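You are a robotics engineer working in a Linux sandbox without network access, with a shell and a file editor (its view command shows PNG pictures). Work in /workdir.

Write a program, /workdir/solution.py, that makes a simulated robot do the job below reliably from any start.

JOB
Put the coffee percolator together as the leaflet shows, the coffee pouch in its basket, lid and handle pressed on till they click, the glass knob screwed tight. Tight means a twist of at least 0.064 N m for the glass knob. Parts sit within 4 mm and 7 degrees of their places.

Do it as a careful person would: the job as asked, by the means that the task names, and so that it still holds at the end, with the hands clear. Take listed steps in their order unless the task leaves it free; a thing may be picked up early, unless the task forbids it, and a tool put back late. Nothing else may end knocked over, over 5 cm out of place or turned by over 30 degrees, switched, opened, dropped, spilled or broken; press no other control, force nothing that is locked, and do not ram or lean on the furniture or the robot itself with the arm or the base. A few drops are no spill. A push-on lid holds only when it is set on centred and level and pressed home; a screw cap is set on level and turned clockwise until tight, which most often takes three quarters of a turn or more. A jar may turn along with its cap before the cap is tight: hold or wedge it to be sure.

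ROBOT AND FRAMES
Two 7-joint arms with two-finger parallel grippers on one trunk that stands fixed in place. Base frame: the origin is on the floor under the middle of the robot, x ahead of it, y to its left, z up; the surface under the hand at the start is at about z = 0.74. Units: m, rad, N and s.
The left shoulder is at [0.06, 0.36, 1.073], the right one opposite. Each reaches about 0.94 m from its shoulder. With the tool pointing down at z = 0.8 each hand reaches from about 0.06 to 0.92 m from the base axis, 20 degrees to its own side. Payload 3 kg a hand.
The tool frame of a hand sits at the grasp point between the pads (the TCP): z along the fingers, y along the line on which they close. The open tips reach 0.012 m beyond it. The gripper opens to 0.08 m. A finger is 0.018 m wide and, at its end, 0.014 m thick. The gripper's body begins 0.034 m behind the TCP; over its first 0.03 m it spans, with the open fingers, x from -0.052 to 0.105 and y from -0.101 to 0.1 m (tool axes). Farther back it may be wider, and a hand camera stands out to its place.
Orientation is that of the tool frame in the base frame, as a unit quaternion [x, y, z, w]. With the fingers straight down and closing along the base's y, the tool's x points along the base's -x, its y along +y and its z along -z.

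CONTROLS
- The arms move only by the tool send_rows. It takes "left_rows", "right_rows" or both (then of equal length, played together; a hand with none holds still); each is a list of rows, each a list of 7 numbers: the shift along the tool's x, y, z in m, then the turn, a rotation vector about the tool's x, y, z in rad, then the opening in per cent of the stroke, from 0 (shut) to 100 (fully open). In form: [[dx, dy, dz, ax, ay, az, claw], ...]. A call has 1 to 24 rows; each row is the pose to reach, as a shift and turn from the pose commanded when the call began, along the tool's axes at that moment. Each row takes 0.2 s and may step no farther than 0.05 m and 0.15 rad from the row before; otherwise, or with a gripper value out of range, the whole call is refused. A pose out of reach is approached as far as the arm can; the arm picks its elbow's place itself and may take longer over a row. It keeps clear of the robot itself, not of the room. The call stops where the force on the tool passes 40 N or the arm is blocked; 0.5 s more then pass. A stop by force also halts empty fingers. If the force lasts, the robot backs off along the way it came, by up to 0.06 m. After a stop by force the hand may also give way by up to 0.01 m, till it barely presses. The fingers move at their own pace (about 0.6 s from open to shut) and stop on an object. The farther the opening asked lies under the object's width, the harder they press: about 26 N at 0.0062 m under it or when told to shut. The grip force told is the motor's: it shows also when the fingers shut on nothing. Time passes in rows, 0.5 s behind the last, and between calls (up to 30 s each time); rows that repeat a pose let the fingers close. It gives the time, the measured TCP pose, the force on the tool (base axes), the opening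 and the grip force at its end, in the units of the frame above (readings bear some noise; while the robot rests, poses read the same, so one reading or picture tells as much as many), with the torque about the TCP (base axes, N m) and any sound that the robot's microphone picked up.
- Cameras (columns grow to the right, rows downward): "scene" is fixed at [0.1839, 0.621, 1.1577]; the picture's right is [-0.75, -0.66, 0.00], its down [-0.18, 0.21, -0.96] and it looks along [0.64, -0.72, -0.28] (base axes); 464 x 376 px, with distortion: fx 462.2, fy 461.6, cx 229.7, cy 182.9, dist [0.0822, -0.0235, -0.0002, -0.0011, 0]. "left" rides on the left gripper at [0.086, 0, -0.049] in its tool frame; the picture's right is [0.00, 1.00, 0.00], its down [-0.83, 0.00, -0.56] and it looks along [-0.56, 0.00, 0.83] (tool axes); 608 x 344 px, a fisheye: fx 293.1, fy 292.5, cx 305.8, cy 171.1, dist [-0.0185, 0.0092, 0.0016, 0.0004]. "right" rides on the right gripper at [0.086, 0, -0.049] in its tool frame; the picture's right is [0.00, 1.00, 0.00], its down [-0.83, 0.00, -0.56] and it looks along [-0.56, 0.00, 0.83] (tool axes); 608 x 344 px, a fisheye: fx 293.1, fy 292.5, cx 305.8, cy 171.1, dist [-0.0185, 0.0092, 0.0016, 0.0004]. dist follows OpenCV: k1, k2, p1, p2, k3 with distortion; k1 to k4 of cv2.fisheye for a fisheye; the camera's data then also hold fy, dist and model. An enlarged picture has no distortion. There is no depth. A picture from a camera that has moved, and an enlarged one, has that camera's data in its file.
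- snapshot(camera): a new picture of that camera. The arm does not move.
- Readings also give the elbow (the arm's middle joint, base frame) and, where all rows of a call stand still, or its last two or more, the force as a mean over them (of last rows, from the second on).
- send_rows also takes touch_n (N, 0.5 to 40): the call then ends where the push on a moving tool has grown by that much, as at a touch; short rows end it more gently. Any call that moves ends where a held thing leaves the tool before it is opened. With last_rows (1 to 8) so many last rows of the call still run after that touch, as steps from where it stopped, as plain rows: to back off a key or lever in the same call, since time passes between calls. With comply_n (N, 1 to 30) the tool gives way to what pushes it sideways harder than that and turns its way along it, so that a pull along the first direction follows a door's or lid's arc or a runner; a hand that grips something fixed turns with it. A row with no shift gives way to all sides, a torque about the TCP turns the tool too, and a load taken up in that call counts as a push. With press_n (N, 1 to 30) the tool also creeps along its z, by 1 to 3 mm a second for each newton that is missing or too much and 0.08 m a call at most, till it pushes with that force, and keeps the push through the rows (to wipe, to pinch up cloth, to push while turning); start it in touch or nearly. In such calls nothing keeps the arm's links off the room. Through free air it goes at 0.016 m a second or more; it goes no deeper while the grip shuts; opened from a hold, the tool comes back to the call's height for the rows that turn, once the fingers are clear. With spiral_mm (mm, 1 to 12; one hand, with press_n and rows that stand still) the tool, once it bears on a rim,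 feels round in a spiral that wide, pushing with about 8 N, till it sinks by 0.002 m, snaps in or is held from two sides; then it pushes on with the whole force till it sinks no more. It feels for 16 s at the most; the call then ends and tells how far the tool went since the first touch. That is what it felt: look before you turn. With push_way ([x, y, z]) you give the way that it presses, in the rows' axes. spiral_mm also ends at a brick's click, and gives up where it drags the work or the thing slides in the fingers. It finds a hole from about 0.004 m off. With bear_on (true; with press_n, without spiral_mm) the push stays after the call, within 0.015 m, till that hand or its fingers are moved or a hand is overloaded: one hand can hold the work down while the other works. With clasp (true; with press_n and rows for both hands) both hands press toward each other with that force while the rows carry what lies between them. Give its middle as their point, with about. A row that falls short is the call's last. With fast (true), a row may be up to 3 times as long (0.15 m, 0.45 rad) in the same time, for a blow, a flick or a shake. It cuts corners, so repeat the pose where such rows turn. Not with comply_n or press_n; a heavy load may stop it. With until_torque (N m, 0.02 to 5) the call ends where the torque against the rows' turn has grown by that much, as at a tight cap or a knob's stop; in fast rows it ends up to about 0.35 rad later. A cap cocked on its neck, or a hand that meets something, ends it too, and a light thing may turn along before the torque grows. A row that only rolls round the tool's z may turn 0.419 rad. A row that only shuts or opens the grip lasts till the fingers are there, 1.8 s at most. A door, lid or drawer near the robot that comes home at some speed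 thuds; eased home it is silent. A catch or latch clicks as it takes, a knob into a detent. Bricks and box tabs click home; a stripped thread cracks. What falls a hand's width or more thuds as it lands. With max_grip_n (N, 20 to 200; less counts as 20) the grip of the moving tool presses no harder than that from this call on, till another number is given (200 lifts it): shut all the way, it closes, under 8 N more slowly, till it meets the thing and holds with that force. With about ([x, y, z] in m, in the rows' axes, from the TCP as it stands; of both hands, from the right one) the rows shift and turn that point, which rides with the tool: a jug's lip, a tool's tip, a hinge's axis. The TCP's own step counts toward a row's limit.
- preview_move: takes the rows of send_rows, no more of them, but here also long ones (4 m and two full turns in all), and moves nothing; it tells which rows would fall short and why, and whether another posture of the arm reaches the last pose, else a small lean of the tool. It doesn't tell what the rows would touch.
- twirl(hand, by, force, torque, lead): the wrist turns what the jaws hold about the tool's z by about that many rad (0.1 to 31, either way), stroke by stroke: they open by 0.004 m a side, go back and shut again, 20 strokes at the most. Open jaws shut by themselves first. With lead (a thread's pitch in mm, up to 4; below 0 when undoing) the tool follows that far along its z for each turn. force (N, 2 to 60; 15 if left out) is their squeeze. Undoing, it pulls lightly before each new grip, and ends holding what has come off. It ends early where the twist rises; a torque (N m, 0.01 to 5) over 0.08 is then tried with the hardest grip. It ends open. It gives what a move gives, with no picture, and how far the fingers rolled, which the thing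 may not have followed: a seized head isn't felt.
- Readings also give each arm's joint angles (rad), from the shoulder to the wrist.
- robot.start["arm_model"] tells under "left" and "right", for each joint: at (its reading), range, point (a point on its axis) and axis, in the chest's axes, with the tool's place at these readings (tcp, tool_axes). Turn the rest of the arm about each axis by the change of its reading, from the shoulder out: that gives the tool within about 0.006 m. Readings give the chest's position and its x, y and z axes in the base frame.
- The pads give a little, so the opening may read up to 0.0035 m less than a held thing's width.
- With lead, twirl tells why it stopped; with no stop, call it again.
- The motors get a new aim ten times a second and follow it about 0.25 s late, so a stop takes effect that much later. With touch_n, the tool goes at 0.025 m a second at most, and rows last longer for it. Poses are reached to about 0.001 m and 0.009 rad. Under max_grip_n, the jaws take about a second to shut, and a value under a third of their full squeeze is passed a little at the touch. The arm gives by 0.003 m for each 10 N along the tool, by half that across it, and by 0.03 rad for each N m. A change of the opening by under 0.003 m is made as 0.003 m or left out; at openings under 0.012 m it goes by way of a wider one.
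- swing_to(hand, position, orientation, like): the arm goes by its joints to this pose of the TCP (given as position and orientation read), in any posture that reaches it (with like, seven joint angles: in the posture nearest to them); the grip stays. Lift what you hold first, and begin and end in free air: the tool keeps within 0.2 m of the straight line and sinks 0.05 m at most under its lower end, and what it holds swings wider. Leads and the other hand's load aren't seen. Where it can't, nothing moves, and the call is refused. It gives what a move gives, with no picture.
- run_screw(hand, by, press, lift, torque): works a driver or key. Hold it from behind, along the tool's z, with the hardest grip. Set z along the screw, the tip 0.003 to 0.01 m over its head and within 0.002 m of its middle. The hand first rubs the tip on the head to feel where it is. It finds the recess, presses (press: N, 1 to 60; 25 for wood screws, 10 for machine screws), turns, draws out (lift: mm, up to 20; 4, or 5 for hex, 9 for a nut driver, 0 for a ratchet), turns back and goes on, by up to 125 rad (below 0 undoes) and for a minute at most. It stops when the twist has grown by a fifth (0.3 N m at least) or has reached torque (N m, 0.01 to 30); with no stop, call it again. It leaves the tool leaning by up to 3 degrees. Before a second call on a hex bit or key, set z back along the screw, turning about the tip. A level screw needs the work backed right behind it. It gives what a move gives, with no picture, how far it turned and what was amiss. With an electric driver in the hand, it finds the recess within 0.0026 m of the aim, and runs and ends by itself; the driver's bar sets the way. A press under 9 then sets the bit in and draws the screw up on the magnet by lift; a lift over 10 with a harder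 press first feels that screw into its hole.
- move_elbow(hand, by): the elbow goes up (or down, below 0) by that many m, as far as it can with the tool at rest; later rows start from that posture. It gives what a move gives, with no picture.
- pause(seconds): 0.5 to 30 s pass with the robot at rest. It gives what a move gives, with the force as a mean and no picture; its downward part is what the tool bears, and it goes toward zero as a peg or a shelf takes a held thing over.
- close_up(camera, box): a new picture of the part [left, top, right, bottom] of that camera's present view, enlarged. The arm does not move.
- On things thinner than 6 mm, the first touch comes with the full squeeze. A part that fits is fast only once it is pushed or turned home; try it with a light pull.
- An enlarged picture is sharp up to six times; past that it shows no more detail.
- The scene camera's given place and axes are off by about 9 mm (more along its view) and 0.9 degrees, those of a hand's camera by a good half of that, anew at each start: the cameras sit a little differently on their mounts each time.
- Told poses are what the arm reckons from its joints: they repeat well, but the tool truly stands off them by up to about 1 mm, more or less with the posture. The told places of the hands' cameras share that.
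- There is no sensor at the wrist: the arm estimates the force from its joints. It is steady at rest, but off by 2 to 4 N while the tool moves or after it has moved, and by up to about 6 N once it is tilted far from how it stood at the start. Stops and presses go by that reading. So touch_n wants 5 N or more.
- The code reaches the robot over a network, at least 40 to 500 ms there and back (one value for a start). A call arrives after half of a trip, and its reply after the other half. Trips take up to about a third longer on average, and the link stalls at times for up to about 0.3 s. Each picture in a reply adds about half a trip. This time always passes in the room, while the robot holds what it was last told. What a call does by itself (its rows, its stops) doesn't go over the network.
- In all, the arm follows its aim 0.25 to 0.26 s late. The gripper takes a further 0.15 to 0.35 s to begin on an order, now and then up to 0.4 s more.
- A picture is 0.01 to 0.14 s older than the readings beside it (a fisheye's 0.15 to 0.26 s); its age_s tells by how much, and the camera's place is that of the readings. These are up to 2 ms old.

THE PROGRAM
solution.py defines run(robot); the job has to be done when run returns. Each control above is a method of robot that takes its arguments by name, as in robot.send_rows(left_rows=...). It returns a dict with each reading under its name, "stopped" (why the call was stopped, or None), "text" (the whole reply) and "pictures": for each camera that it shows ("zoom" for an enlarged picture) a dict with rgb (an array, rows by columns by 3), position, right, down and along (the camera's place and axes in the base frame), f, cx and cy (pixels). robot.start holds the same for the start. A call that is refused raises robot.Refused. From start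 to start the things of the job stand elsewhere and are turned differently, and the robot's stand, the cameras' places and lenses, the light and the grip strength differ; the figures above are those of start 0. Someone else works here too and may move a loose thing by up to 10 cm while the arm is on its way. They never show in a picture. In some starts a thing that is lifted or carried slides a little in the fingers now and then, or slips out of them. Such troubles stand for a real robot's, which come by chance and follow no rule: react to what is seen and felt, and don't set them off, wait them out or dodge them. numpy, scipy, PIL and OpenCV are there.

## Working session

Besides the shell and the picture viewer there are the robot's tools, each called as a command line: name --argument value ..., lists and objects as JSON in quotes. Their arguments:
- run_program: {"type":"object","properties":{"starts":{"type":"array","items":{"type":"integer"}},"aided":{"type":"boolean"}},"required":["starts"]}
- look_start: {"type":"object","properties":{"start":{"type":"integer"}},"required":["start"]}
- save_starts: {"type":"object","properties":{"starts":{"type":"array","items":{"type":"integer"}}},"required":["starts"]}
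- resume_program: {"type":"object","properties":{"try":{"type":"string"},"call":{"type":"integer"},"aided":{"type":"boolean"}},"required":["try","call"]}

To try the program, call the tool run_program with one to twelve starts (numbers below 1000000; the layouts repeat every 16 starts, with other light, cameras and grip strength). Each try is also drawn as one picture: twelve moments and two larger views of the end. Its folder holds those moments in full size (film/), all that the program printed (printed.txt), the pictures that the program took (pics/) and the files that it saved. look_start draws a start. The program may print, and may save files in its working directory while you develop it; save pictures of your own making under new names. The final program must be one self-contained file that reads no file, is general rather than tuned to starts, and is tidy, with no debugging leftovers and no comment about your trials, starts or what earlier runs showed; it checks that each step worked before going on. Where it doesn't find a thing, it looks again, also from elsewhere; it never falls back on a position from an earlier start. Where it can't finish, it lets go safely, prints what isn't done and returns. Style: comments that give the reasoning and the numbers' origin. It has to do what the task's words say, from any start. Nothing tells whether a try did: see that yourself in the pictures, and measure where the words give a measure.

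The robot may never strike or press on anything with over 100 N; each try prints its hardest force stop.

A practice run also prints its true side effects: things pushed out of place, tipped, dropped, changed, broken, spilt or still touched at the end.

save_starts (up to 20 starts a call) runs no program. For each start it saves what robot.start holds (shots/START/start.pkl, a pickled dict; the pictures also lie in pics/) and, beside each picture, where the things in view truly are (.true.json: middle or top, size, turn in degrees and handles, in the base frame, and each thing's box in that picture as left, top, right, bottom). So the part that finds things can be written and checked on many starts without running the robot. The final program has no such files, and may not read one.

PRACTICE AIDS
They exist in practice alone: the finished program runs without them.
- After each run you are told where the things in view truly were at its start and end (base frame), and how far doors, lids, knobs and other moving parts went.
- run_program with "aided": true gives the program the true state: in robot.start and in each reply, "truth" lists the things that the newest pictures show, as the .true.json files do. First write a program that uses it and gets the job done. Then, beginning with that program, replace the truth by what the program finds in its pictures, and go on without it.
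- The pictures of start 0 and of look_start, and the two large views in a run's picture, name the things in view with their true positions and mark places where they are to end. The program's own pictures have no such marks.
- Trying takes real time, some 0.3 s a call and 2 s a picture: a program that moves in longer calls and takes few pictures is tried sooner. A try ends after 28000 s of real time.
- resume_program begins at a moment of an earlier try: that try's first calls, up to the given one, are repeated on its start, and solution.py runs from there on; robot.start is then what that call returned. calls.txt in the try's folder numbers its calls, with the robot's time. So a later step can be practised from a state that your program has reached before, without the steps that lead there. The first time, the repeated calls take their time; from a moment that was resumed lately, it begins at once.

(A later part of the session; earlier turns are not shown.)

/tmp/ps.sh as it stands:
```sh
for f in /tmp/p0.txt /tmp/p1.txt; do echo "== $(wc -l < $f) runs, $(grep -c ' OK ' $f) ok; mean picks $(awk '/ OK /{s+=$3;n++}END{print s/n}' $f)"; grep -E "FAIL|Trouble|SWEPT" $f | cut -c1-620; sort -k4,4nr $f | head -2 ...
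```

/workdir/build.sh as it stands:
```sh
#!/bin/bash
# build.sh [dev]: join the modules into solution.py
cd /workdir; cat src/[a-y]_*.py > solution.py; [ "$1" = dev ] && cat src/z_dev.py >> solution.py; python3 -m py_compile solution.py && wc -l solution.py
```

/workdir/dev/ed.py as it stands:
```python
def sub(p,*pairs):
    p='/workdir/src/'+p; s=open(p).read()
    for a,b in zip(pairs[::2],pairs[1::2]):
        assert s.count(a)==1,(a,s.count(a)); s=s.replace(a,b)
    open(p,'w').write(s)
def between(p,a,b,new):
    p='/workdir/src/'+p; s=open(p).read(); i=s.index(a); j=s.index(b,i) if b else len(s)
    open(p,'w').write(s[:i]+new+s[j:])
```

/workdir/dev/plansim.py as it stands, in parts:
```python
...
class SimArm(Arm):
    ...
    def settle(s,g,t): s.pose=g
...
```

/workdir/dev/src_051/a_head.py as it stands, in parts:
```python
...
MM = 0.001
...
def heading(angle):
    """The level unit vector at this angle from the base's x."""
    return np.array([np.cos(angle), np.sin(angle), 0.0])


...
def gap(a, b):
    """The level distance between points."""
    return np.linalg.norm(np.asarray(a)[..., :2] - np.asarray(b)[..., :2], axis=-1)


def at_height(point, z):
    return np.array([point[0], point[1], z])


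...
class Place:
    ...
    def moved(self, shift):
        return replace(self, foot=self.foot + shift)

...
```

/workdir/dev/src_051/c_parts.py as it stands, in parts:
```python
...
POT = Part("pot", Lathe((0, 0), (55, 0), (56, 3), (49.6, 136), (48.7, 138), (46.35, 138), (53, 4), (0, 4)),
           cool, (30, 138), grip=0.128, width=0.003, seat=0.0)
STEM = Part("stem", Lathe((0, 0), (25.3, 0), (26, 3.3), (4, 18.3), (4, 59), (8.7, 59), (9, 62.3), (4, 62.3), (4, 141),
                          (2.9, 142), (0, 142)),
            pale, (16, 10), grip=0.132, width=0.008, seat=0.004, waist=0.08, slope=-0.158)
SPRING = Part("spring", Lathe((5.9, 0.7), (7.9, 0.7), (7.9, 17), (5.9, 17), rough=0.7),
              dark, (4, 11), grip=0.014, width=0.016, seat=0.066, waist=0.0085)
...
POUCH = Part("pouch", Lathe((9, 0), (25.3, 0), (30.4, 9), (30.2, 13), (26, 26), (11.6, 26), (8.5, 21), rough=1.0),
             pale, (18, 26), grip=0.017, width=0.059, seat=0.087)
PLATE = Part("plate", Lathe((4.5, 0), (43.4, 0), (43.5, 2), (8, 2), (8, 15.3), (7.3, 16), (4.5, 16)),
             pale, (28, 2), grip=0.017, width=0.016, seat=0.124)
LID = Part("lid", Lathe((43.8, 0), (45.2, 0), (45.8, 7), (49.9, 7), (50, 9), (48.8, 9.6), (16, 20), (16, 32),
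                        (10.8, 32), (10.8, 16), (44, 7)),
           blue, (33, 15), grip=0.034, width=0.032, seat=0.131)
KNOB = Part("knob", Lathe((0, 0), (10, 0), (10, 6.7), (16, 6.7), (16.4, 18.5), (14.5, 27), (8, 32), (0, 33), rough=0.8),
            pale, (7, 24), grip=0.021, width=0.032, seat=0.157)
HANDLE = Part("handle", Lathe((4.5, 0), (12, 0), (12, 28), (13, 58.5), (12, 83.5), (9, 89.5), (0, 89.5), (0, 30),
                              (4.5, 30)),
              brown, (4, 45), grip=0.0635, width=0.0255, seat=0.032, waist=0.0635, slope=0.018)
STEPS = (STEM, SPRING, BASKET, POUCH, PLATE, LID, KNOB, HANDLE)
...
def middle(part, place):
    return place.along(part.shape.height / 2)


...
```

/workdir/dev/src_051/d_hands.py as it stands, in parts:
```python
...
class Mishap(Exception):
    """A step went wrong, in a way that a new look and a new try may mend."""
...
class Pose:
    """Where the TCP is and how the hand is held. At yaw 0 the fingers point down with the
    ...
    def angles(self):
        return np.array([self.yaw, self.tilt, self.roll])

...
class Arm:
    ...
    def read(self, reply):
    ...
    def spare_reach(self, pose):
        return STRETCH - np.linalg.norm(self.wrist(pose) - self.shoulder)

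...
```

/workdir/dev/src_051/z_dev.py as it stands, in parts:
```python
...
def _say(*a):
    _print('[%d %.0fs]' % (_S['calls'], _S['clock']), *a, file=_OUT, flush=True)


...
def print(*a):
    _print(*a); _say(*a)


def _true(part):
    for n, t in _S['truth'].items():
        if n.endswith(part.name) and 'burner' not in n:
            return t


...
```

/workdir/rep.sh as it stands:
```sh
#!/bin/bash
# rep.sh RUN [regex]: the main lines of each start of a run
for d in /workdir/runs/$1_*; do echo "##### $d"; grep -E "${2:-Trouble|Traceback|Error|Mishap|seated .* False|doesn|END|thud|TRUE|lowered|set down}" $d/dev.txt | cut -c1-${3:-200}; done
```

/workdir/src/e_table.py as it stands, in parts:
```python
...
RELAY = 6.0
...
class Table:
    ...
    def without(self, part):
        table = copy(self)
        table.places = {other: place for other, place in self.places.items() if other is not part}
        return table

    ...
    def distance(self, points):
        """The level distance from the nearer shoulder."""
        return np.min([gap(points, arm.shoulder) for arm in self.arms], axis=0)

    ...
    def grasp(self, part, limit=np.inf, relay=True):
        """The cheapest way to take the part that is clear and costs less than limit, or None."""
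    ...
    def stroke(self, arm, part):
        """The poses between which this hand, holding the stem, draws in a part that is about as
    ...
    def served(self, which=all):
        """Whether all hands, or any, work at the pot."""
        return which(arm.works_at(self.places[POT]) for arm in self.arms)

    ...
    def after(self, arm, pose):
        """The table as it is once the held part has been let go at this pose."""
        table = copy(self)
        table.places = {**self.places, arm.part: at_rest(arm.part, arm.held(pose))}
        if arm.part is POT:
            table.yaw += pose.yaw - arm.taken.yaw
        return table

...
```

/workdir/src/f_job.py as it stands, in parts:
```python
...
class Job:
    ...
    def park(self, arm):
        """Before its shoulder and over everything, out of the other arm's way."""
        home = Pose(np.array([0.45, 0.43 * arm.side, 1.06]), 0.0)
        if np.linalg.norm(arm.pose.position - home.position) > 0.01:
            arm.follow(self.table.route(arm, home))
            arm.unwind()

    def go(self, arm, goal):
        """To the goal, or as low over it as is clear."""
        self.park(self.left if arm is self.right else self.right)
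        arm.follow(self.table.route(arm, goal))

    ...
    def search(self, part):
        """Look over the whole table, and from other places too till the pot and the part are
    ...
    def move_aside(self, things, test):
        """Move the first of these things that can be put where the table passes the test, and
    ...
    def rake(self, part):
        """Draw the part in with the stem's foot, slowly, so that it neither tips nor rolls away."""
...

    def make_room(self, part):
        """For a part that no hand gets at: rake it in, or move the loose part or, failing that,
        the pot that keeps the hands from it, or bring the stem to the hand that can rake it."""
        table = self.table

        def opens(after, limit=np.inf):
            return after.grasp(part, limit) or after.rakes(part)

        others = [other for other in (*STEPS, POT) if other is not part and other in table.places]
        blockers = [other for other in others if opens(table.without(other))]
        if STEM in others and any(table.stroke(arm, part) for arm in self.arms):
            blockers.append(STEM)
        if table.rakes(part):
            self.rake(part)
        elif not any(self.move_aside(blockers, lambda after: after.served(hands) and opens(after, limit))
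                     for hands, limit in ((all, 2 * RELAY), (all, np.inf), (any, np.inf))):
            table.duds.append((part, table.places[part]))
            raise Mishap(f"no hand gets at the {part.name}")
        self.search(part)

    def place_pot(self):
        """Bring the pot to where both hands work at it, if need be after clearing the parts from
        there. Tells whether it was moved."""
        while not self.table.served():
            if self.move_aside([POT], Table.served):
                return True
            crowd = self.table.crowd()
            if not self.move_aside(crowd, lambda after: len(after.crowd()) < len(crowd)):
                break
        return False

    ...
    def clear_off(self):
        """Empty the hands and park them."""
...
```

```bash
cd /workdir && cat > /tmp/e.py <<'EOF'
exec(open('/workdir/dev/ed.py').read())
between('f_job.py','    def make_room(self, part):','    def place_pot(self):','''    def unblock(self, part, opens, hands=any):
        """Move a loose part or, failing that, the pot, such that the table passes the test opens
        and that all hands, or any, still work at the pot. Tells whether one could be."""
        table = self.table
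        others = [other for other in (*STEPS, POT) if other is not part and other in table.places]
        return self.move_aside([other for other in others if opens(table.without(other))],
                               lambda after: after.served(hands) and opens(after))

    def make_room(self, part):
        """For a part that no hand gets at: move what keeps the hands from it. If it is too far
        off for them, rake it in, or move what keeps the rake from it, or bring the stem over to
        the hand that is near enough."""
        table = self.table

        def rakes(after):
            return after.rakes(part)

        if not any(self.unblock(part, lambda after: after.grasp(part, limit), hands)
                   for hands, limit in ((all, 2 * RELAY), (all, np.inf), (any, np.inf))):
            if rakes(table):
                self.rake(part)
            elif not (self.unblock(part, rakes) or STEM in table.places and table.strokes(part)
                      and self.move_aside([STEM], rakes)):
                table.duds.append((part, table.places[part]))
                raise Mishap(f"no hand gets at the {part.name}")
        self.search(part)

''')
sub('f_job.py','STEM in table.places and table.strokes(part)\n                      and self.move_aside([STEM], rakes)):','STEM in table.places and self.move_aside([STEM], rakes)):',
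 '''            elif not (self.unblock(part, rakes) or STEM in table.places and self.move_aside([STEM], rakes)):
''','''            elif not (self.unblock(part, rakes) or strokes and self.move_aside([STEM], rakes)):
''',
'''            if rakes(table):
''','''            strokes = STEM in table.places and any(table.stroke(arm, part) for arm in self.arms)
            if rakes(table):
''')
EOF
python3 /tmp/e.py && ./build.sh dev && (python3 dev/plansim.py 0 16 plain > /tmp/p0.txt; bash /tmp/ps.sh; grep -c RAKED /tmp/p0.txt) 2>&1 | cut -c1-400
```

```text
1981 solution.py
== 16 runs, 16 ok; mean picks 10.4375
2 OK 11 30s pot:r1 ->pot(0.65,-0.49) spr:r*13 ->spr(0.77,-0.04) pot:r1 ->pot(0.61,-0.10) ste:l0 spr:r2 bas:l0 pou:l0 pla:r0 lid:r0 kno:r0 han:r0
15 OK 13 10s pot:r1 ->pot(0.61,-0.16) ste:l2 ->ste(0.79,0.09) han:l*16 ->han(0.60,0.01) ste:l1 spr:r0 bas:l0 pou:l0 pla:r1 lid:r1 kno:r*9 ->kno(0.77,-0.18) kno:r1 han:r*8 ->han(0.61,0.03) han:r1
== 16 runs, 16 ok; mean picks 10.375
15 OK 12 8s pot:r1 ->pot(0.61,-0.16) ste:l2 RAKED han(0.78,0.01) ->ste(0.79,0.09) han:r*8 ->han(0.70,-0.32) ste:l1 spr:r0 bas:l0 pou:l0 pla:r1 lid:r1 kno:r*9 ->kno(0.77,-0.18) kno:r1 han:r1
7 OK 13 8s pot:r1 ->pot(0.70,-0.03) ste:l*8 ->ste(0.81,0.15) ste:l1 bas:l0 ->bas(0.69,0.21) spr:l*12 ->spr(0.61,0.16) spr:l1 bas:l0 pou:l0 pla:r0 lid:r0 kno:r0 han:l*10 ->han(0.60,-0.15) han:r0
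0
```

run_program --starts '[207,210]' --aided true

```text
start 207: the program ran to its end; ended at 974 s after 496 calls; force stops 0; side effects: none; picture: runs/053_start207/film.png
truly, at the start (base frame, m): percolator pot middle [0.658, -0.363, 0.809], turned 75.0 degrees; pump stem middle [0.792, 0.07, 0.811], turned -55.0 degrees; basket spring middle [0.719, -0.024, 0.749], turned 48.0 degrees; coffee basket middle [0.597, 0.127, 0.76], turned -150.0 degrees; coffee pouch middle [0.648, 0.255, 0.753], turned 82.0 degrees; spreader plate middle [0.823, -0.296, 0.748], turned -110.0 degrees; percolator lid middle [0.83, -0.447, 0.756], turned -37.0 degrees; glass knob middle [0.737, -0.117, 0.756], turned -11.0 degrees; wooden handle middle [0.855, -0.029, 0.753], turned -143.0 degrees
truly, at the end (base frame, m): percolator pot middle [0.617, -0.066, 0.809], turned -103.0 degrees; pump stem middle [0.615, -0.069, 0.815], turned -170.0 degrees; basket spring middle [0.617, -0.069, 0.815], turned 59.0 degrees; coffee basket middle [0.616, -0.069, 0.844], turned 127.0 degrees; coffee pouch middle [0.617, -0.07, 0.84], turned -14.0 degrees; spreader plate middle [0.616, -0.069, 0.872], turned 23.0 degrees; percolator lid middle [0.616, -0.069, 0.887], turned 87.0 degrees; glass knob middle [0.616, -0.069, 0.913], turned -134.0 degrees; wooden handle middle [0.597, -0.152, 0.817], turned -127.0 degrees; burner grate middle [0.735, 0.678, 0.965], turned 0.0 degrees; burner cap middle [0.734, 0.678, 0.954], turned 0.0 degrees
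truly, parts that move: red gift box left inner wall turns from 90 (shut) to 0 (open) degrees: -0 at the start, -0 to -0 on the way, -0 at the end; red gift box left wall top turns from 90 (shut) to 0 (open) degrees: -0 at the start, -0 to -0 on the way, -0 at the end; red gift box left back ear turns from 90 (shut) to 0 (open) degrees: 0 at the start, 0 to 0 on the way, 0 at the end
The percolator is put together.

start 210: the program ran to its end; ended at 946 s after 498 calls; force stops 0; side effects: none; picture: runs/053_start210/film.png
truly, at the start (base frame, m): percolator pot middle [0.695, -0.063, 0.809], turned -7.0 degrees; pump stem middle [0.767, 0.091, 0.811], turned -100.0 degrees; basket spring middle [0.845, -0.007, 0.749], turned -70.0 degrees; coffee basket middle [0.691, 0.241, 0.76], turned -136.0 degrees; coffee pouch middle [0.606, 0.067, 0.753], turned -77.0 degrees; spreader plate middle [0.807, -0.446, 0.748], turned 122.0 degrees; percolator lid middle [0.812, -0.249, 0.756], turned 86.0 degrees; glass knob middle [0.712, -0.261, 0.756], turned 53.0 degrees; wooden handle middle [0.616, -0.388, 0.753], turned -23.0 degrees
truly, at the end (base frame, m): percolator pot middle [0.648, -0.102, 0.809], turned -88.0 degrees; pump stem middle [0.649, -0.104, 0.815], turned -107.0 degrees; basket spring middle [0.648, -0.104, 0.815], turned -48.0 degrees; coffee basket middle [0.649, -0.104, 0.844], turned -144.0 degrees; coffee pouch middle [0.648, -0.105, 0.84], turned 0.0 degrees; spreader plate middle [0.649, -0.104, 0.872], turned -17.0 degrees; percolator lid middle [0.648, -0.104, 0.887], turned -39.0 degrees; glass knob middle [0.648, -0.104, 0.913], turned 170.0 degrees; wooden handle middle [0.651, -0.19, 0.817], turned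 -102.0 degrees; burner grate middle [0.735, 0.728, 0.965], turned 0.0 degrees; burner cap middle [0.734, 0.728, 0.954], turned 0.0 degrees
truly, parts that move: red gift box left inner wall turns from 90 (shut) to 0 (open) degrees: -0 at the start, -0 to -0 on the way, -0 at the end; red gift box left wall top turns from 90 (shut) to 0 (open) degrees: -0 at the start, -0 to -0 on the way, -0 at the end; red gift box left back ear turns from 90 (shut) to 0 (open) degrees: 0 at the start, 0 to 0 on the way, 0 at the end; red gift box left lid wing turns from 90 (shut) to 0 (open) degrees: 0 at the start, 0 to 0 on the way, 0 at the end; red gift box left outer wall turns from 90 (shut) to 0 (open) degrees: -0 at the start, -0 to -0 on the way, -0 at the end; red gift box left front ear turns from 90 (shut) to 0 (open) degrees: -0 at the start, -0 to -0 on the way, -0 at the end
Trouble: the left hand met something on its way down.
The percolator is put together.
```

```bash
cd /workdir && ./rep.sh 053 'Trouble|Traceback|Error|seated .* False|END|thud|set down|picked|survey|FIT' 330
```

```text
##### /workdir/runs/053_start207
[21 41s] survey 4 front 0.530 yaw 74 pot 0.77 (0.652,-0.358) lid 1.39 (0.823,-0.445) bas 0.67 (0.602,0.127) ste 1.02 (0.798,0.067) pou 0.73 (0.651,0.254) pla 1.29 (0.816,-0.295) kno 1.29 (0.729,-0.116) han 0.91 (0.859,-0.031) spr 0.85 (0.724,-0.028)
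[49 100s] picked pot right tilt0 roll3 yaw-0 cost0.5 hold [  0.1 -55.2 125.4]
[54 111s] set down at [ 0.6174 -0.0266  0.917 ]
[95 195s] survey 4 front 0.532 yaw 72 pot 0.92 (0.616,-0.072) lid 1.35 (0.831,-0.447) bas 0.91 (0.598,0.126) ste 0.98 (0.794,0.071) pou 0.71 (0.648,0.255) pla 1.30 (0.825,-0.296) kno 1.32 (0.738,-0.117) han 1.16 (0.858,-0.028) spr 0.83 (0.721,-0.025)
[107 229s] picked knob right tilt0 roll0 yaw140 cost1.6 hold [-0.2  0.6 20.8]
[112 241s] set down at [ 0.7499 -0.0887  0.8097]
[130 280s] survey 4 front 0.532 yaw 72 pot 0.93 (0.616,-0.072) lid 1.35 (0.831,-0.447) bas 0.94 (0.598,0.126) ste 1.00 (0.794,0.071) pou 0.73 (0.647,0.255) pla 1.32 (0.824,-0.296) kno 1.18 (0.751,-0.088) han 0.92 (0.854,-0.028) spr 0.83 (0.721,-0.024)
[143 320s] picked handle right* tilt-18 roll-11 yaw203 cost15.7 hold [-22.8   1.4   6.1]
[150 338s] set down at [ 0.7807 -0.1889  0.8133]
[155 350s] === FIT stem
[163 366s] picked stem left tilt0 roll0 yaw-22 cost1.6 hold [  0.9   0.6 132.1]
[187 409s] === FIT spring
[196 430s] picked spring right tilt0 roll0 yaw207 cost3.9 hold [-0.1 -0.7 14.4]
[218 467s] === FIT basket
[226 482s] picked basket left tilt0 roll0 yaw-23 cost0.0 hold [ 0.2  0.  32.1]
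[250 521s] === FIT pouch
[260 538s] picked pouch left tilt0 roll0 yaw-10 cost0.0 hold [-0.   0.4 17.2]
[284 572s] === FIT plate
[292 588s] picked plate right tilt0 roll0 yaw5 cost0.9 hold [ 0.1 -0.1 16.8]
[312 618s] === FIT lid
[320 633s] picked lid right tilt0 roll0 yaw-6 cost1.2 hold [-0.3  0.3 33.9]
[339 668s] === FIT knob
[347 684s] picked knob right tilt0 roll0 yaw142 cost1.6 hold [ 0.  -0.  20.6]
[448 867s] === FIT handle
[460 890s] picked handle right tilt0 roll0 yaw-89 cost1.6 hold [-63.7  -1.    2.4]
[496 974s] END real 852s cpu 70s
##### /workdir/runs/053_start210
[21 40s] survey 4 front 0.531 yaw -2 pot 1.02 (0.696,-0.070) lid 1.28 (0.813,-0.257) bas 1.12 (0.690,0.237) ste 1.09 (0.767,0.086) pou 0.93 (0.606,0.053) pla 1.27 (0.808,-0.454) kno 1.48 (0.711,-0.273) han 1.18 (0.618,-0.398) spr 0.91 (0.848,-0.014)
[50 99s] picked pot right tilt0 roll3 yaw25 cost0.5 hold [  0.5 -54.8 125.1]
[56 106s] set down at [ 0.625  -0.0617  0.9173]
[97 188s] survey 4 front 0.532 yaw -8 pot 1.06 (0.644,-0.106) lid 1.40 (0.813,-0.250) bas 1.17 (0.691,0.241) ste 1.10 (0.767,0.091) pou 0.85 (0.607,0.066) pla 1.29 (0.808,-0.447) kno 1.49 (0.712,-0.262) han 1.24 (0.617,-0.389) spr 0.95 (0.846,-0.007)
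[109 221s] picked stem left tilt0 roll0 yaw-21 cost0.0 hold [ -0.5   0.5 132.2]
[115 231s] set down at [0.8105 0.1498 0.9219]
[130 260s] survey 4 front 0.532 yaw -8 pot 1.05 (0.644,-0.106) lid 1.40 (0.813,-0.250) bas 1.25 (0.692,0.241) ste 1.17 (0.812,0.151) pou 0.88 (0.607,0.067) pla 1.31 (0.809,-0.448) kno 1.49 (0.713,-0.262) han 1.25 (0.617,-0.389) spr 0.94 (0.847,-0.007)
[142 293s] picked spring left* tilt-34 roll0 yaw-205 cost11.8 hold [-9.4  0.8 13.7]
[147 301s] set down at [0.7654 0.0612 0.8064]
[152 316s] === FIT stem
[160 331s] picked stem left tilt0 roll0 yaw-16 cost1.2 hold [ -0.3   0.6 131.6]
[178 368s] === FIT spring
[186 384s] picked spring left tilt0 roll0 yaw-23 cost0.9 hold [-0.1 -0.3 14.7]
[204 413s] === FIT basket
[211 426s] Trouble: the left hand met something on its way down.
[231 464s] survey 4 front 0.532 yaw -10 pot 1.06 (0.644,-0.106) lid 1.39 (0.813,-0.250) bas 1.18 (0.722,0.288) pou 0.78 (0.607,0.067) pla 1.31 (0.808,-0.447) kno 1.49 (0.712,-0.262) han 1.23 (0.618,-0.389)
[231 464s] === FIT basket
[241 489s] picked basket left tilt0 roll0 yaw-6 cost0.0 hold [-0.1  0.1 31.9]
[266 528s] === FIT pouch
[274 545s] picked pouch left tilt0 roll0 yaw-28 cost0.0 hold [ 0.2  0.1 17.2]
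[299 586s] === FIT plate
[307 601s] picked plate right tilt0 roll0 yaw-7 cost0.3 hold [ 0.3 -0.1 16.7]
[329 632s] === FIT lid
[337 648s] picked lid right tilt0 roll0 yaw8 cost0.5 hold [ 1.2  0.2 33.9]
[357 680s] === FIT knob
[365 694s] picked knob right tilt0 roll0 yaw-21 cost0.2 hold [ 0.1  0.1 21.5]
[453 846s] === FIT handle
[460 860s] picked handle right tilt0 roll0 yaw-23 cost0.1 hold [-63.6   0.3   2.3]
[498 946s] END real 798s cpu 67s
```

```bash
cd /workdir && grep -E "^\[(20[4-9]|21[0-4]) " runs/053_start210/dev.txt | cut -c1-260; sed -n 203,214p runs/053_start210/calls.txt | cut -c1-200; ls runs/053_start210/ | grep -E "see_2[01]"
```

```text
[204 413s]   swing left [0.171, -0.48, -0.33, 2.557, -0.175, 1.049, -0.033] 
[204 413s] === FIT basket
[209 422s]   see best basket m0.69 at [0.6916 0.2412 0.74  ] moved [-0.4 -0.2  0. ] lean 0.0 err [0.6 0.2 0. ] tilt 0
[210 423s]   settled in 1 [ 0.24 -0.13 -0.1 ] [-2.8  2.   0.2]
[211 426s]   send l {'touch_n': 8} [0.6922 0.2411 0.7922] F [0.9, 0.2, 0.2] w 0.0294 stopped in row 9 (left hand): the force on the tool changed 
[211 426s] Trouble: the left hand met something on its way down.
203 411.6 s send_rows
204 412.9 s swing_to
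205 418.3 s send_rows
206 419.2 s send_rows
207 420.5 s send_rows
208 421.6 s pause
209 421.7 s close_up
210 423.4 s send_rows
211 425.8 s send_rows
212 426.6 s send_rows
213 427.4 s send_rows
214 432.8 s send_rows
see_209_015_best_basket.jpg
```

```bash
cd /workdir && cat > /tmp/s1.py <<'EOF'
G=Job.rake.__globals__
job.clear_off(); job.search(SPRING)
_say('dist', {q.name: round(float(table.distance(middle(q,pl))),3) for q,pl in table.places.items()})
def attempt(part, far=None):
    if far: G['FAR']=far; G['NEAR']=far-0.08
    try:
        _say('RAKE', part.name, 'rakes', bool(table.rakes(part)), _true(part)['centre'])
        if table.rakes(part): job.rake(part)
    except job.troubles as t:
        print('Trouble', t)
    job.clear_off(); job.search(part)
    _say('AFTER', part.name, _true(part)['centre'], _true(part)['tilt'], 'stem', _true(STEM)['centre'], _true(STEM)['tilt'])
attempt(SPRING)
attempt(PLATE, 0.74)
attempt(LID, 0.75)
EOF
python3 dev/mkres.py 053_start210 97 /tmp/s1.py
```

```text
1981 solution.py
dict_keys(['right', 'left']) []
```

resume_program --try "053_start210" --call 97 --aided true

```text
start 210: the program ran to its end; ended at 398 s after 103 calls; force stops 0; side effects: none; picture: runs/054_start210/film.png
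truly, at the start (base frame, m): percolator pot middle [0.695, -0.063, 0.809], turned -7.0 degrees; pump stem middle [0.767, 0.091, 0.811], turned -100.0 degrees; basket spring middle [0.845, -0.007, 0.749], turned -70.0 degrees; coffee basket middle [0.691, 0.241, 0.76], turned -136.0 degrees; coffee pouch middle [0.606, 0.067, 0.753], turned -77.0 degrees; spreader plate middle [0.807, -0.446, 0.748], turned 122.0 degrees; percolator lid middle [0.812, -0.249, 0.756], turned 86.0 degrees; glass knob middle [0.712, -0.261, 0.756], turned 53.0 degrees; wooden handle middle [0.616, -0.388, 0.753], turned -23.0 degrees
truly, at the end (base frame, m): percolator pot middle [0.641, -0.105, 0.809], turned -9.0 degrees; pump stem middle [0.766, 0.09, 0.811], turned -101.0 degrees; basket spring middle [0.803, 0.013, 0.749], turned -78.0 degrees; coffee basket middle [0.691, 0.241, 0.76], turned -136.0 degrees; coffee pouch middle [0.606, 0.067, 0.753], turned -77.0 degrees; spreader plate middle [0.807, -0.446, 0.748], turned 122.0 degrees; percolator lid middle [0.812, -0.249, 0.756], turned 86.0 degrees; glass knob middle [0.712, -0.261, 0.756], turned 53.0 degrees; wooden handle middle [0.616, -0.388, 0.753], turned -23.0 degrees; burner grate middle [0.735, 0.728, 0.965], turned 0.0 degrees; burner cap middle [0.734, 0.728, 0.954], turned 0.0 degrees; cider spice tin middle [0.85, -0.62, 0.749], turned -90.0 degrees
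truly, parts that move: red gift box left inner wall turns from 90 (shut) to 0 (open) degrees: -0 at the start, -0 to -0 on the way, -0 at the end
```

```bash
cd /workdir && cut -c1-260 runs/054_start210/dev.txt | grep -v swing
```

```text
[22 226s]   pot yaw -10 -9.0
[22 226s] survey 4 front 0.532 yaw -10 pot 1.08 (0.644,-0.106) lid 1.36 (0.813,-0.250) bas 1.21 (0.692,0.241) ste 1.10 (0.768,0.091) pou 0.90 (0.607,0.068) pla 1.29 (0.808,-0.447) kno 1.49 (0.712,-0.262) han 1.30 (0.617,-0.389) spr 0.92 (0.846,-0.006)
[22 226s] dist {'pot': 0.637, 'lid': 0.761, 'basket': 0.643, 'stem': 0.757, 'pouch': 0.62, 'plate': 0.753, 'knob': 0.66, 'handle': 0.558, 'spring': 0.862}
[22 226s] RAKE spring rakes True [0.845, -0.007, 0.749]
[29 247s]   see best stem m0.86 at [0.7676 0.0913 0.74  ] moved [-0.3 -0.1  0. ] lean 0.0 err [0.6 0.3 0. ] tilt 0
[30 249s]   settled in 1 [ 0.67 -0.23  0.1 ] [0.8 5.5 3. ]
[31 252s]   send l {'touch_n': 8} [0.7679 0.0912 0.8718] F [0.8, -0.4, 1.7] w 0.0243 
[32 253s]   send l {'max_grip_n': 200} [0.7679 0.0912 0.8717] F [0.8, -0.3, 1.7] w 0.0074 
[32 253s] picked stem left tilt0 roll0 yaw-21 cost0.0 hold [  1.   -0.4 131.7]
[35 257s]   see best spring m0.94 at [ 0.844  -0.0058  0.74  ] moved [-2.4  0.4 -0. ] lean 0.0 err [-1.   1.2 -0.5] tilt 0
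[36 257s]   see measure_load stem m0.86 at [ 0.8815 -0.0209  0.7977] moved [-0.8  1.2 -0.7] lean 0.3 err [-0.1  0.8 -0. ] tilt 41 TRUE-vs-grip(tool) [ 0.8 -0.3  0. ]
[37 259s]   settled in 1 [-0.49 -0.28 -0.6 ] [-0.6  3.  -2.1]
[38 261s]   send l {'touch_n': 8} [0.7993 0.0142 0.8621] F [0.0, 0.1, 1.0] w 0.0074 
[42 270s]   settled in 1 [-0.08  0.53  0.  ] [-2.4  2.3 -1.6]
[43 271s]   send l {'touch_n': 8} [0.766  0.0899 0.872 ] F [-0.7, -0.9, 1.3] w 0.0074 
[45 273s] set down at [0.7657 0.0896 0.9205]
[65 313s]   pot yaw -8 -9.0
[65 313s] survey 4 front 0.532 yaw -8 pot 1.08 (0.644,-0.106) lid 1.38 (0.813,-0.250) bas 1.22 (0.692,0.241) ste 1.11 (0.766,0.091) pou 0.83 (0.607,0.067) pla 1.30 (0.808,-0.447) kno 1.49 (0.713,-0.262) han 1.23 (0.617,-0.389) spr 0.80 (0.804,0.013)
[65 313s] AFTER spring [0.803, 0.013, 0.749] 0 stem [0.766, 0.09, 0.811] 0
[65 313s] RAKE plate rakes False [0.807, -0.446, 0.748]
[84 355s]   pot yaw -8 -9.0
[84 355s] survey 4 front 0.532 yaw -8 pot 1.05 (0.645,-0.106) lid 1.39 (0.813,-0.250) bas 1.20 (0.692,0.241) ste 1.11 (0.766,0.090) pou 0.77 (0.607,0.067) pla 1.28 (0.808,-0.447) kno 1.49 (0.713,-0.262) han 1.19 (0.617,-0.389) spr 0.83 (0.804,0.011)
[84 355s] AFTER plate [0.807, -0.446, 0.748] 0 stem [0.766, 0.09, 0.811] 0
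[84 355s] RAKE lid rakes False [0.812, -0.249, 0.756]
[103 398s]   pot yaw -8 -9.0
[103 398s] survey 4 front 0.532 yaw -8 pot 1.06 (0.644,-0.106) lid 1.39 (0.813,-0.250) bas 1.21 (0.692,0.241) ste 1.11 (0.766,0.091) pou 0.84 (0.607,0.067) pla 1.30 (0.809,-0.447) kno 1.49 (0.712,-0.262) han 1.22 (0.617,-0.390) spr 0.96 (0.804,0.011)
[103 398s] AFTER lid [0.812, -0.249, 0.756] 0 stem [0.766, 0.09, 0.811] 0
[103 398s] FINAL pot [0.641, -0.105, 0.809] t0 stem [0.766, 0.09, 0.811] t0 spring [0.803, 0.013, 0.749] t0 basket [0.691, 0.241, 0.76] t0 pouch [0.606, 0.067, 0.753] t0 plate [0.807, -0.446, 0.748] t0 lid [0.812, -0.249, 0.756] t0 knob [0.712, -0.261, 0.756] 
```

View /workdir/runs/054_start210/film.png

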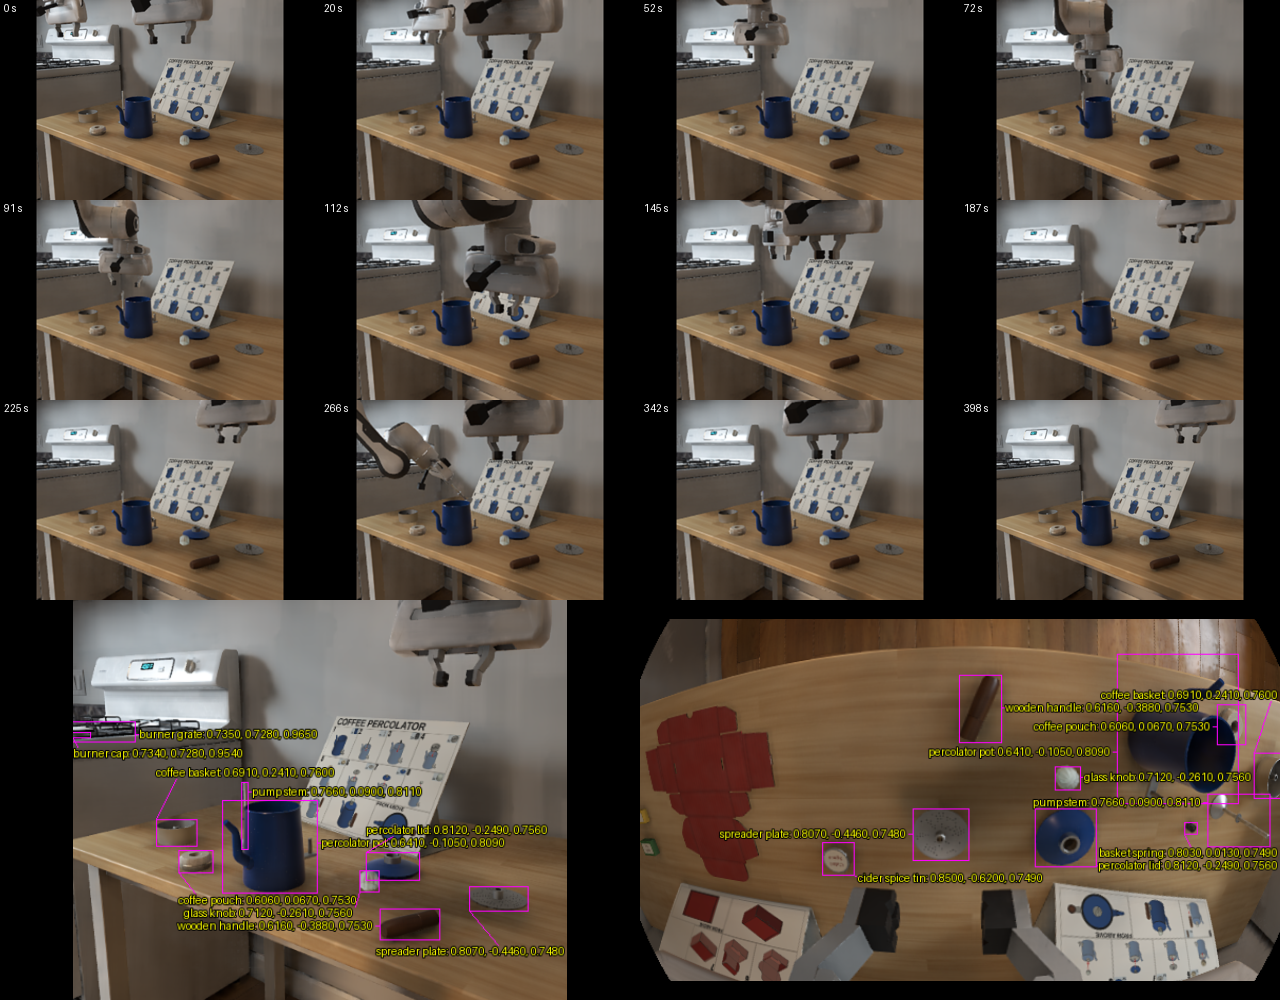

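```bash
cd /workdir && cat > /tmp/s1.py <<'EOF'
G=Job.rake.__globals__
job.clear_off(); job.search(SPRING)
_say('dist', {q.name: round(float(table.distance(middle(q,pl))),3) for q,pl in table.places.items()})
def attempt(part, far=None):
    if far: G['FAR']=far; G['NEAR']=far-0.08
    try:
        _say('RAKE', part.name, 'rakes', bool(table.rakes(part)), _true(part)['centre'])
        if not table.rakes(part):
            _say('strokes', [bool(table.stroke(a, part)) for a in job.arms])
            rk=lambda after: after.rakes(part)
            _say('moved', job.move_aside([STEM], rk) if any(table.stroke(a, part) for a in job.arms) else job.unblock(part, rk))
            job.search(part)
        if table.rakes(part): job.rake(part)
    except job.troubles as t:
        print('Trouble', t)
    job.clear_off(); job.search(part)
    _say('AFTER', part.name, _true(part)['centre'], _true(part)['tilt'], 'stem', _true(STEM)['centre'], _true(STEM)['tilt'])
attempt(HANDLE)
attempt(PLATE, 0.76)
attempt(LID, 0.77)
attempt(KNOB, 0.71)
attempt(POUCH, 0.60)
EOF
python3 dev/mkres.py 053_start207 95 /tmp/s1.py
```

```text
1981 solution.py
dict_keys(['right', 'left']) []
```

resume_program --try "053_start207" --call 95 --aided true

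```text
start 207: the program ran to its end; ended at 865 s after 290 calls; force stops 0; side effects: perc coffee on the floor; picture: runs/055_start207/film.png
truly, at the start (base frame, m): percolator pot middle [0.658, -0.363, 0.809], turned 75.0 degrees; pump stem middle [0.792, 0.07, 0.811], turned -55.0 degrees; basket spring middle [0.719, -0.024, 0.749], turned 48.0 degrees; coffee basket middle [0.597, 0.127, 0.76], turned -150.0 degrees; coffee pouch middle [0.648, 0.255, 0.753], turned 82.0 degrees; spreader plate middle [0.823, -0.296, 0.748], turned -110.0 degrees; percolator lid middle [0.83, -0.447, 0.756], turned -37.0 degrees; glass knob middle [0.737, -0.117, 0.756], turned -11.0 degrees; wooden handle middle [0.855, -0.029, 0.753], turned -143.0 degrees
truly, at the end (base frame, m): percolator pot middle [0.614, -0.075, 0.809], turned 72.0 degrees; pump stem middle [0.63, -0.195, 0.811], turned -44.0 degrees; basket spring middle [0.719, -0.024, 0.749], turned 48.0 degrees; coffee basket middle [0.597, 0.127, 0.76], turned -150.0 degrees; coffee pouch middle [0.468, 0.175, 0.013], turned 80.0 degrees; spreader plate middle [0.77, -0.298, 0.748], turned -111.0 degrees; percolator lid middle [0.738, -0.435, 0.756], turned -41.0 degrees; glass knob middle [0.737, -0.117, 0.756], turned -11.0 degrees; wooden handle middle [0.812, 0.02, 0.753], turned -46.0 degrees; burner grate middle [0.735, 0.678, 0.965], turned 0.0 degrees; burner cap middle [0.734, 0.678, 0.954], turned 0.0 degrees; cider spice tin middle [0.85, -0.67, 0.749], turned -90.0 degrees
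truly, parts that move: red gift box left inner wall turns from 90 (shut) to 0 (open) degrees: -0 at the start, -0 to -0 on the way, -0 at the end; red gift box left wall top turns from 90 (shut) to 0 (open) degrees: -0 at the start, -0 to -0 on the way, -0 at the end; red gift box left back ear turns from 90 (shut) to 0 (open) degrees: 0 at the start, 0 to 0 on the way, 0 at the end; red gift box left outer wall turns from 90 (shut) to 0 (open) degrees: -0 at the start, -0 to -0 on the way, -0 at the end
```

```bash
cd /workdir && cut -c1-230 runs/055_start207/dev.txt | grep -vE "swing|settled|pot yaw|survey"
```

```text
[22 234s] dist {'pot': 0.626, 'lid': 0.776, 'basket': 0.586, 'stem': 0.789, 'pouch': 0.597, 'plate': 0.767, 'knob': 0.72, 'handle': 0.861, 'spring': 0.741}
[22 234s] RAKE handle rakes True [0.855, -0.029, 0.753]
[29 256s]   see best stem m0.85 at [0.7919 0.0697 0.74  ] moved [-2.5 -1.  -0. ] lean 0.0 err [-0.1 -0.3 -0. ] tilt 0
[31 261s]   send l {'touch_n': 8} [0.7916 0.0695 0.8714] F [-0.3, 0.8, -0.2] w 0.0239 
[32 262s]   send l {'max_grip_n': 200} [0.7916 0.0695 0.8715] F [-0.5, 0.7, 0.0] w 0.0074 
[32 262s] picked stem left tilt0 roll0 yaw-22 cost1.6 hold [ -0.6   1.1 131.5]
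[35 267s]   see best handle m0.86 at [ 0.8177 -0.0559  0.7519] moved [-4.2  3.6 -0.1] lean 5.2 err [-1.8  0.5 -0.2] tilt 89
[35 267s]   see best handle m0.28 at [ 0.8221 -0.0589  0.7487] moved [-3.7  4.3 -3.3] lean 5.2 err [-2.3  2.5 -0.2] tilt 89
[35 267s]   see best handle m0.87 at [ 0.8177 -0.0558  0.7519] moved [-0.8 -0.5 -0.1] lean 1.7 err [-1.8  0.5 -0.2] tilt 89
[35 267s]   see best handle m0.50 at [ 0.8892 -0.0029  0.7514] moved [ 1.7 -4.3 -0.6] lean 7.5 err [-2.3  0.1 -0.2] tilt 89
[35 267s]   see best handle m0.27 at [ 0.8872 -0.0004  0.751 ] moved [ 3.6 -5.5 -1. ] lean 3.7 err [ 1.3 -3.7 -0.2] tilt 89
[35 267s]   see best handle m0.47 at [ 0.8895 -0.0037  0.7513] moved [-1.4 -0.9 -0.7] lean 2.9 err [-2.9  0.8 -0.2] tilt 89
[36 267s]   see measure_load stem m0.79 at [ 0.8868 -0.0551  0.8059] moved [-3.4 -0.2  0.1] lean 0.4 err [-2.2  1.5 -0.4] tilt 42 TRUE-vs-grip(tool) [-0.6 -1.6 -0.3]
[38 273s]   send l {'touch_n': 8} [ 0.819  -0.0106  0.8596] F [-1.0, -1.3, -0.2] w 0.0074 
[43 285s]   send l {'touch_n': 8} [0.7965 0.0901 0.8717] F [-0.1, -0.2, 2.0] w 0.0074 
[45 287s] set down at [0.7967 0.0908 0.9195]
[65 328s] AFTER handle [0.812, 0.02, 0.753] 88 stem [0.797, 0.089, 0.811] 0
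[65 328s] RAKE plate rakes False [0.823, -0.296, 0.748]
[65 328s] strokes [False, True]
[72 354s]   see best stem m0.86 at [0.7966 0.0892 0.74  ] moved [-1.5  0.5 -0. ] lean 0.0 err [-0.4  0.2 -0. ] tilt 0
[74 359s]   send l {'touch_n': 8} [0.797  0.0891 0.8716] F [-0.8, -0.7, 0.3] w 0.0243 
[75 360s]   send l {'max_grip_n': 200} [0.7969 0.0892 0.8719] F [-1.1, -0.1, 2.4] w 0.0074 
[75 360s] picked stem left tilt0 roll0 yaw-20 cost1.5 hold [  0.8   0.  131.9]
[78 376s]   send l {'touch_n': 8} [ 0.6301 -0.1948  0.8722] F [0.7, -2.4, 1.9] w 0.0074 
[80 378s] set down at [ 0.6299 -0.1947  0.9204]
[80 378s] moved True
[100 427s]   see best stem m0.86 at [ 0.6299 -0.1953  0.74  ] moved [-0.5 -0.3  0. ] lean 0.0 err [-0.1  0.7 -0. ] tilt 0
[102 432s]   send r {'touch_n': 8} [ 0.6294 -0.1945  0.8725] F [0.9, -0.5, 1.1] w 0.0241 
[103 433s]   send r {'max_grip_n': 200} [ 0.6294 -0.1945  0.8724] F [0.9, -0.6, 1.1] w 0.0074 
[103 433s] picked stem right tilt0 roll0 yaw-14 cost0.2 hold [ -0.4  -0.7 132.4]
[106 438s]   see best plate m0.66 at [ 0.8227 -0.2961  0.74  ] moved [-1.9 -0.5  0. ] lean 0.0 err [-0.3 -0.1  0. ] tilt 0
[107 438s]   see measure_load stem m0.82 at [ 0.8609 -0.2925  0.7977] moved [-2.3  1.   0.8] lean 0.2 err [-2.9 -0.2  0. ] tilt 41 TRUE-vs-grip(tool) [-1.2  1.3 -0.1]
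[109 442s]   send r {'touch_n': 8} [ 0.7737 -0.3003  0.8603] F [-0.8, 1.3, 1.4] w 0.0074 
[115 455s]   send r {'touch_n': 8} [ 0.6308 -0.1956  0.8725] F [0.2, 1.1, 2.2] w 0.0074 stopped in row 3 (right hand): the force on the tool changed
[117 457s] set down at [ 0.6308 -0.1959  0.9224]
[136 495s] AFTER plate [0.77, -0.298, 0.748] 0 stem [0.631, -0.195, 0.811] 0
[136 495s] RAKE lid rakes True [0.83, -0.447, 0.756]
[140 510s]   see best stem m0.86 at [ 0.6311 -0.195   0.74  ] moved [-0.5 -0.4  0. ] lean 0.0 err [ 0.1 -0.   0. ] tilt 0
[142 514s]   send r {'touch_n': 8} [ 0.6313 -0.196   0.8723] F [1.8, 0.9, 0.2] w 0.0245 
[143 516s]   send r {'max_grip_n': 200} [ 0.6313 -0.1961  0.8716] F [2.5, 0.6, 0.9] w 0.0074 
[143 516s] picked stem right tilt0 roll0 yaw1 cost0.1 hold [  0.9   1.1 131.6]
[146 522s]   see best lid m0.75 at [ 0.8287 -0.4473  0.74  ] moved [-2.  -0.2  0. ] lean 0.0 err [-1.3 -0.3  0. ] tilt 0
[147 522s]   see measure_load stem m0.80 at [ 0.908  -0.4563  0.7932] moved [-2.2 -0.4  0.5] lean 0.1 err [-2.6  0.2  0.5] tilt 41 TRUE-vs-grip(tool) [-0.2 -0.5  0.4]
[150 527s]   send r {'touch_n': 8} [ 0.8218 -0.4471  0.8603] F [1.4, 1.2, 0.0] w 0.0074 
[156 541s]   send r {'touch_n': 8} [ 0.6318 -0.1961  0.8716] F [0.6, 0.5, 4.6] w 0.0074 
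[158 544s] set down at [ 0.6314 -0.1957  0.9206]
[177 582s] AFTER lid [0.738, -0.435, 0.756] 0 stem [0.631, -0.196, 0.811] 0
[177 582s] RAKE knob rakes False [0.737, -0.117, 0.756]
[177 582s] strokes [False, False]
[177 582s] moved False
[213 668s] AFTER knob [0.737, -0.117, 0.756] 0 stem [0.631, -0.196, 0.811] 0
[213 668s] RAKE pouch rakes True [0.648, 0.255, 0.753]
[217 682s]   see best stem m0.85 at [ 0.6313 -0.1956  0.74  ] moved [-0.7 -0.9  0. ] lean 0.0 err [0.3 0.4 0. ] tilt 0
[219 687s]   send r {'touch_n': 8} [ 0.6314 -0.1954  0.8719] F [1.3, -0.4, 2.0] w 0.0245 
[220 688s]   send r {'max_grip_n': 200} [ 0.6314 -0.1954  0.8718] F [1.4, -0.5, 2.0] w 0.0074 
[220 688s] picked stem right tilt0 roll0 yaw1 cost0.1 hold [  0.1  -0.7 131.8]
[224 696s]   see best pouch m0.81 at [0.647  0.2554 0.74  ] moved [-0.6  0.7  0. ] lean 0.0 err [-1.   0.4  0. ] tilt 0
[225 696s]   see measure_load stem m0.81 at [0.6952 0.2908 0.8077] moved [-1.5  0.7  0.4] lean 0.3 err [-0.7 -0.7  0.3] tilt 42 TRUE-vs-grip(tool) [0.  1.4 0.1]
[227 701s]   send r {'touch_n': 8} [0.6266 0.2397 0.8604] F [0.7, -0.4, 0.5] w 0.0074 
[229 712s]   send r {} [0.4703 0.1314 0.8597] F [1.7, 3.0, 0.3] w 0.0074 heard: thud 
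[236 731s]   send r {'touch_n': 8} [ 0.6307 -0.1959  0.8719] F [1.6, 0.7, 4.1] w 0.0074 
[238 734s] set down at [ 0.6309 -0.1964  0.9207]
[290 864s] AFTER pouch [0.468, 0.175, 0.013] 0 stem [0.63, -0.195, 0.811] 0
[290 864s] FINAL pot [0.614, -0.075, 0.809] t0 stem [0.63, -0.195, 0.811] t0 spring [0.719, -0.024, 0.749] t0 basket [0.597, 0.127, 0.76] t0 pouch [0.468, 0.175, 0.013] t0 plate [0.77, -0.298, 0.748] t0 lid [0.738, -0.435, 0.756] 
```

```bash
cd /workdir && python3 - <<'EOF'
import numpy as np
# lowest x at which a stroke can end with the real constants
S=[np.array([.06,.36]),np.array([.06,-.36])]; lo=9
for x in np.arange(.53,1.05,.005):
  for y in np.arange(-.7,.5,.005):
    c=np.array([x,y]); d=[np.linalg.norm(c-s) for s in S]
    if min(d)<.85: continue
    for s,g in zip(S,d):
        if g>.97: continue
        az=np.arctan2(*(c-s)[::-1])
        for k in (-.4,0,.4): lo=min(lo,(c-(g-.83)*np.array([np.cos(az+k),np.sin(az+k)]))[0])
print('lowest x of a stroke end',lo)
EOF
cat > /tmp/s1.py <<'EOF'
job.clear_off(); job.search(SPRING)
for arm,az in ((job.left,-0.05),(job.right,-0.0)):
    for spin,tilt,roll in ((0,42,0),(np.pi,-42,0),(np.pi,-34,0.2),(0,34,-0.2),(0,0,0)):
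        for spare in (0.012,0.005,0.002):
            yaw=az-arm.side*spin
            pose=Pose(at_height(arm.shoulder+0.8*heading(az),0.815 if tilt else 0.85),yaw,np.radians(tilt),roll)
            for _ in range(6): pose=pose.moved((arm.spare_reach(pose)-spare)*heading(az))
            try:
                job.go(arm,pose); arm.settle(pose,MM)
                _say('REACH',arm.name,spin,tilt,roll,spare,'d %.3f'%gap(pose.position,arm.shoulder),'err',np.round((arm.pose.position-pose.position)*1e3,1),np.round((arm.pose.angles()-pose.angles())*1e3),_S['joints'][arm.name])
            except job.troubles as t: _say('REACH',arm.name,spin,tilt,roll,spare,t)
        job.park(arm)
EOF
python3 dev/mkres.py 053_start210 97 /tmp/s1.py
```

```text
lowest x of a stroke end 0.7467391522824521
1981 solution.py
dict_keys(['right', 'left']) []
```

resume_program --try "053_start210" --call 97 --aided true

```text
start 210: the program ran to its end; ended at 522 s after 131 calls; force stops 0; side effects: none; picture: runs/056_start210/film.png
truly, at the start (base frame, m): percolator pot middle [0.695, -0.063, 0.809], turned -7.0 degrees; pump stem middle [0.767, 0.091, 0.811], turned -100.0 degrees; basket spring middle [0.845, -0.007, 0.749], turned -70.0 degrees; coffee basket middle [0.691, 0.241, 0.76], turned -136.0 degrees; coffee pouch middle [0.606, 0.067, 0.753], turned -77.0 degrees; spreader plate middle [0.807, -0.446, 0.748], turned 122.0 degrees; percolator lid middle [0.812, -0.249, 0.756], turned 86.0 degrees; glass knob middle [0.712, -0.261, 0.756], turned 53.0 degrees; wooden handle middle [0.616, -0.388, 0.753], turned -23.0 degrees
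truly, at the end (base frame, m): percolator pot middle [0.641, -0.105, 0.809], turned -9.0 degrees; pump stem middle [0.767, 0.091, 0.811], turned -100.0 degrees; basket spring middle [0.845, -0.007, 0.749], turned -70.0 degrees; coffee basket middle [0.691, 0.241, 0.76], turned -136.0 degrees; coffee pouch middle [0.606, 0.067, 0.753], turned -77.0 degrees; spreader plate middle [0.807, -0.446, 0.748], turned 122.0 degrees; percolator lid middle [0.812, -0.249, 0.756], turned 86.0 degrees; glass knob middle [0.712, -0.261, 0.756], turned 53.0 degrees; wooden handle middle [0.616, -0.388, 0.753], turned -23.0 degrees; burner grate middle [0.735, 0.728, 0.965], turned 0.0 degrees; burner cap middle [0.734, 0.728, 0.954], turned 0.0 degrees
truly, parts that move: red gift box left inner wall turns from 90 (shut) to 0 (open) degrees: -0 at the start, -0 to -0 on the way, -0 at the end; red gift box left wall top turns from 90 (shut) to 0 (open) degrees: -0 at the start, -0 to -0 on the way, -0 at the end
```

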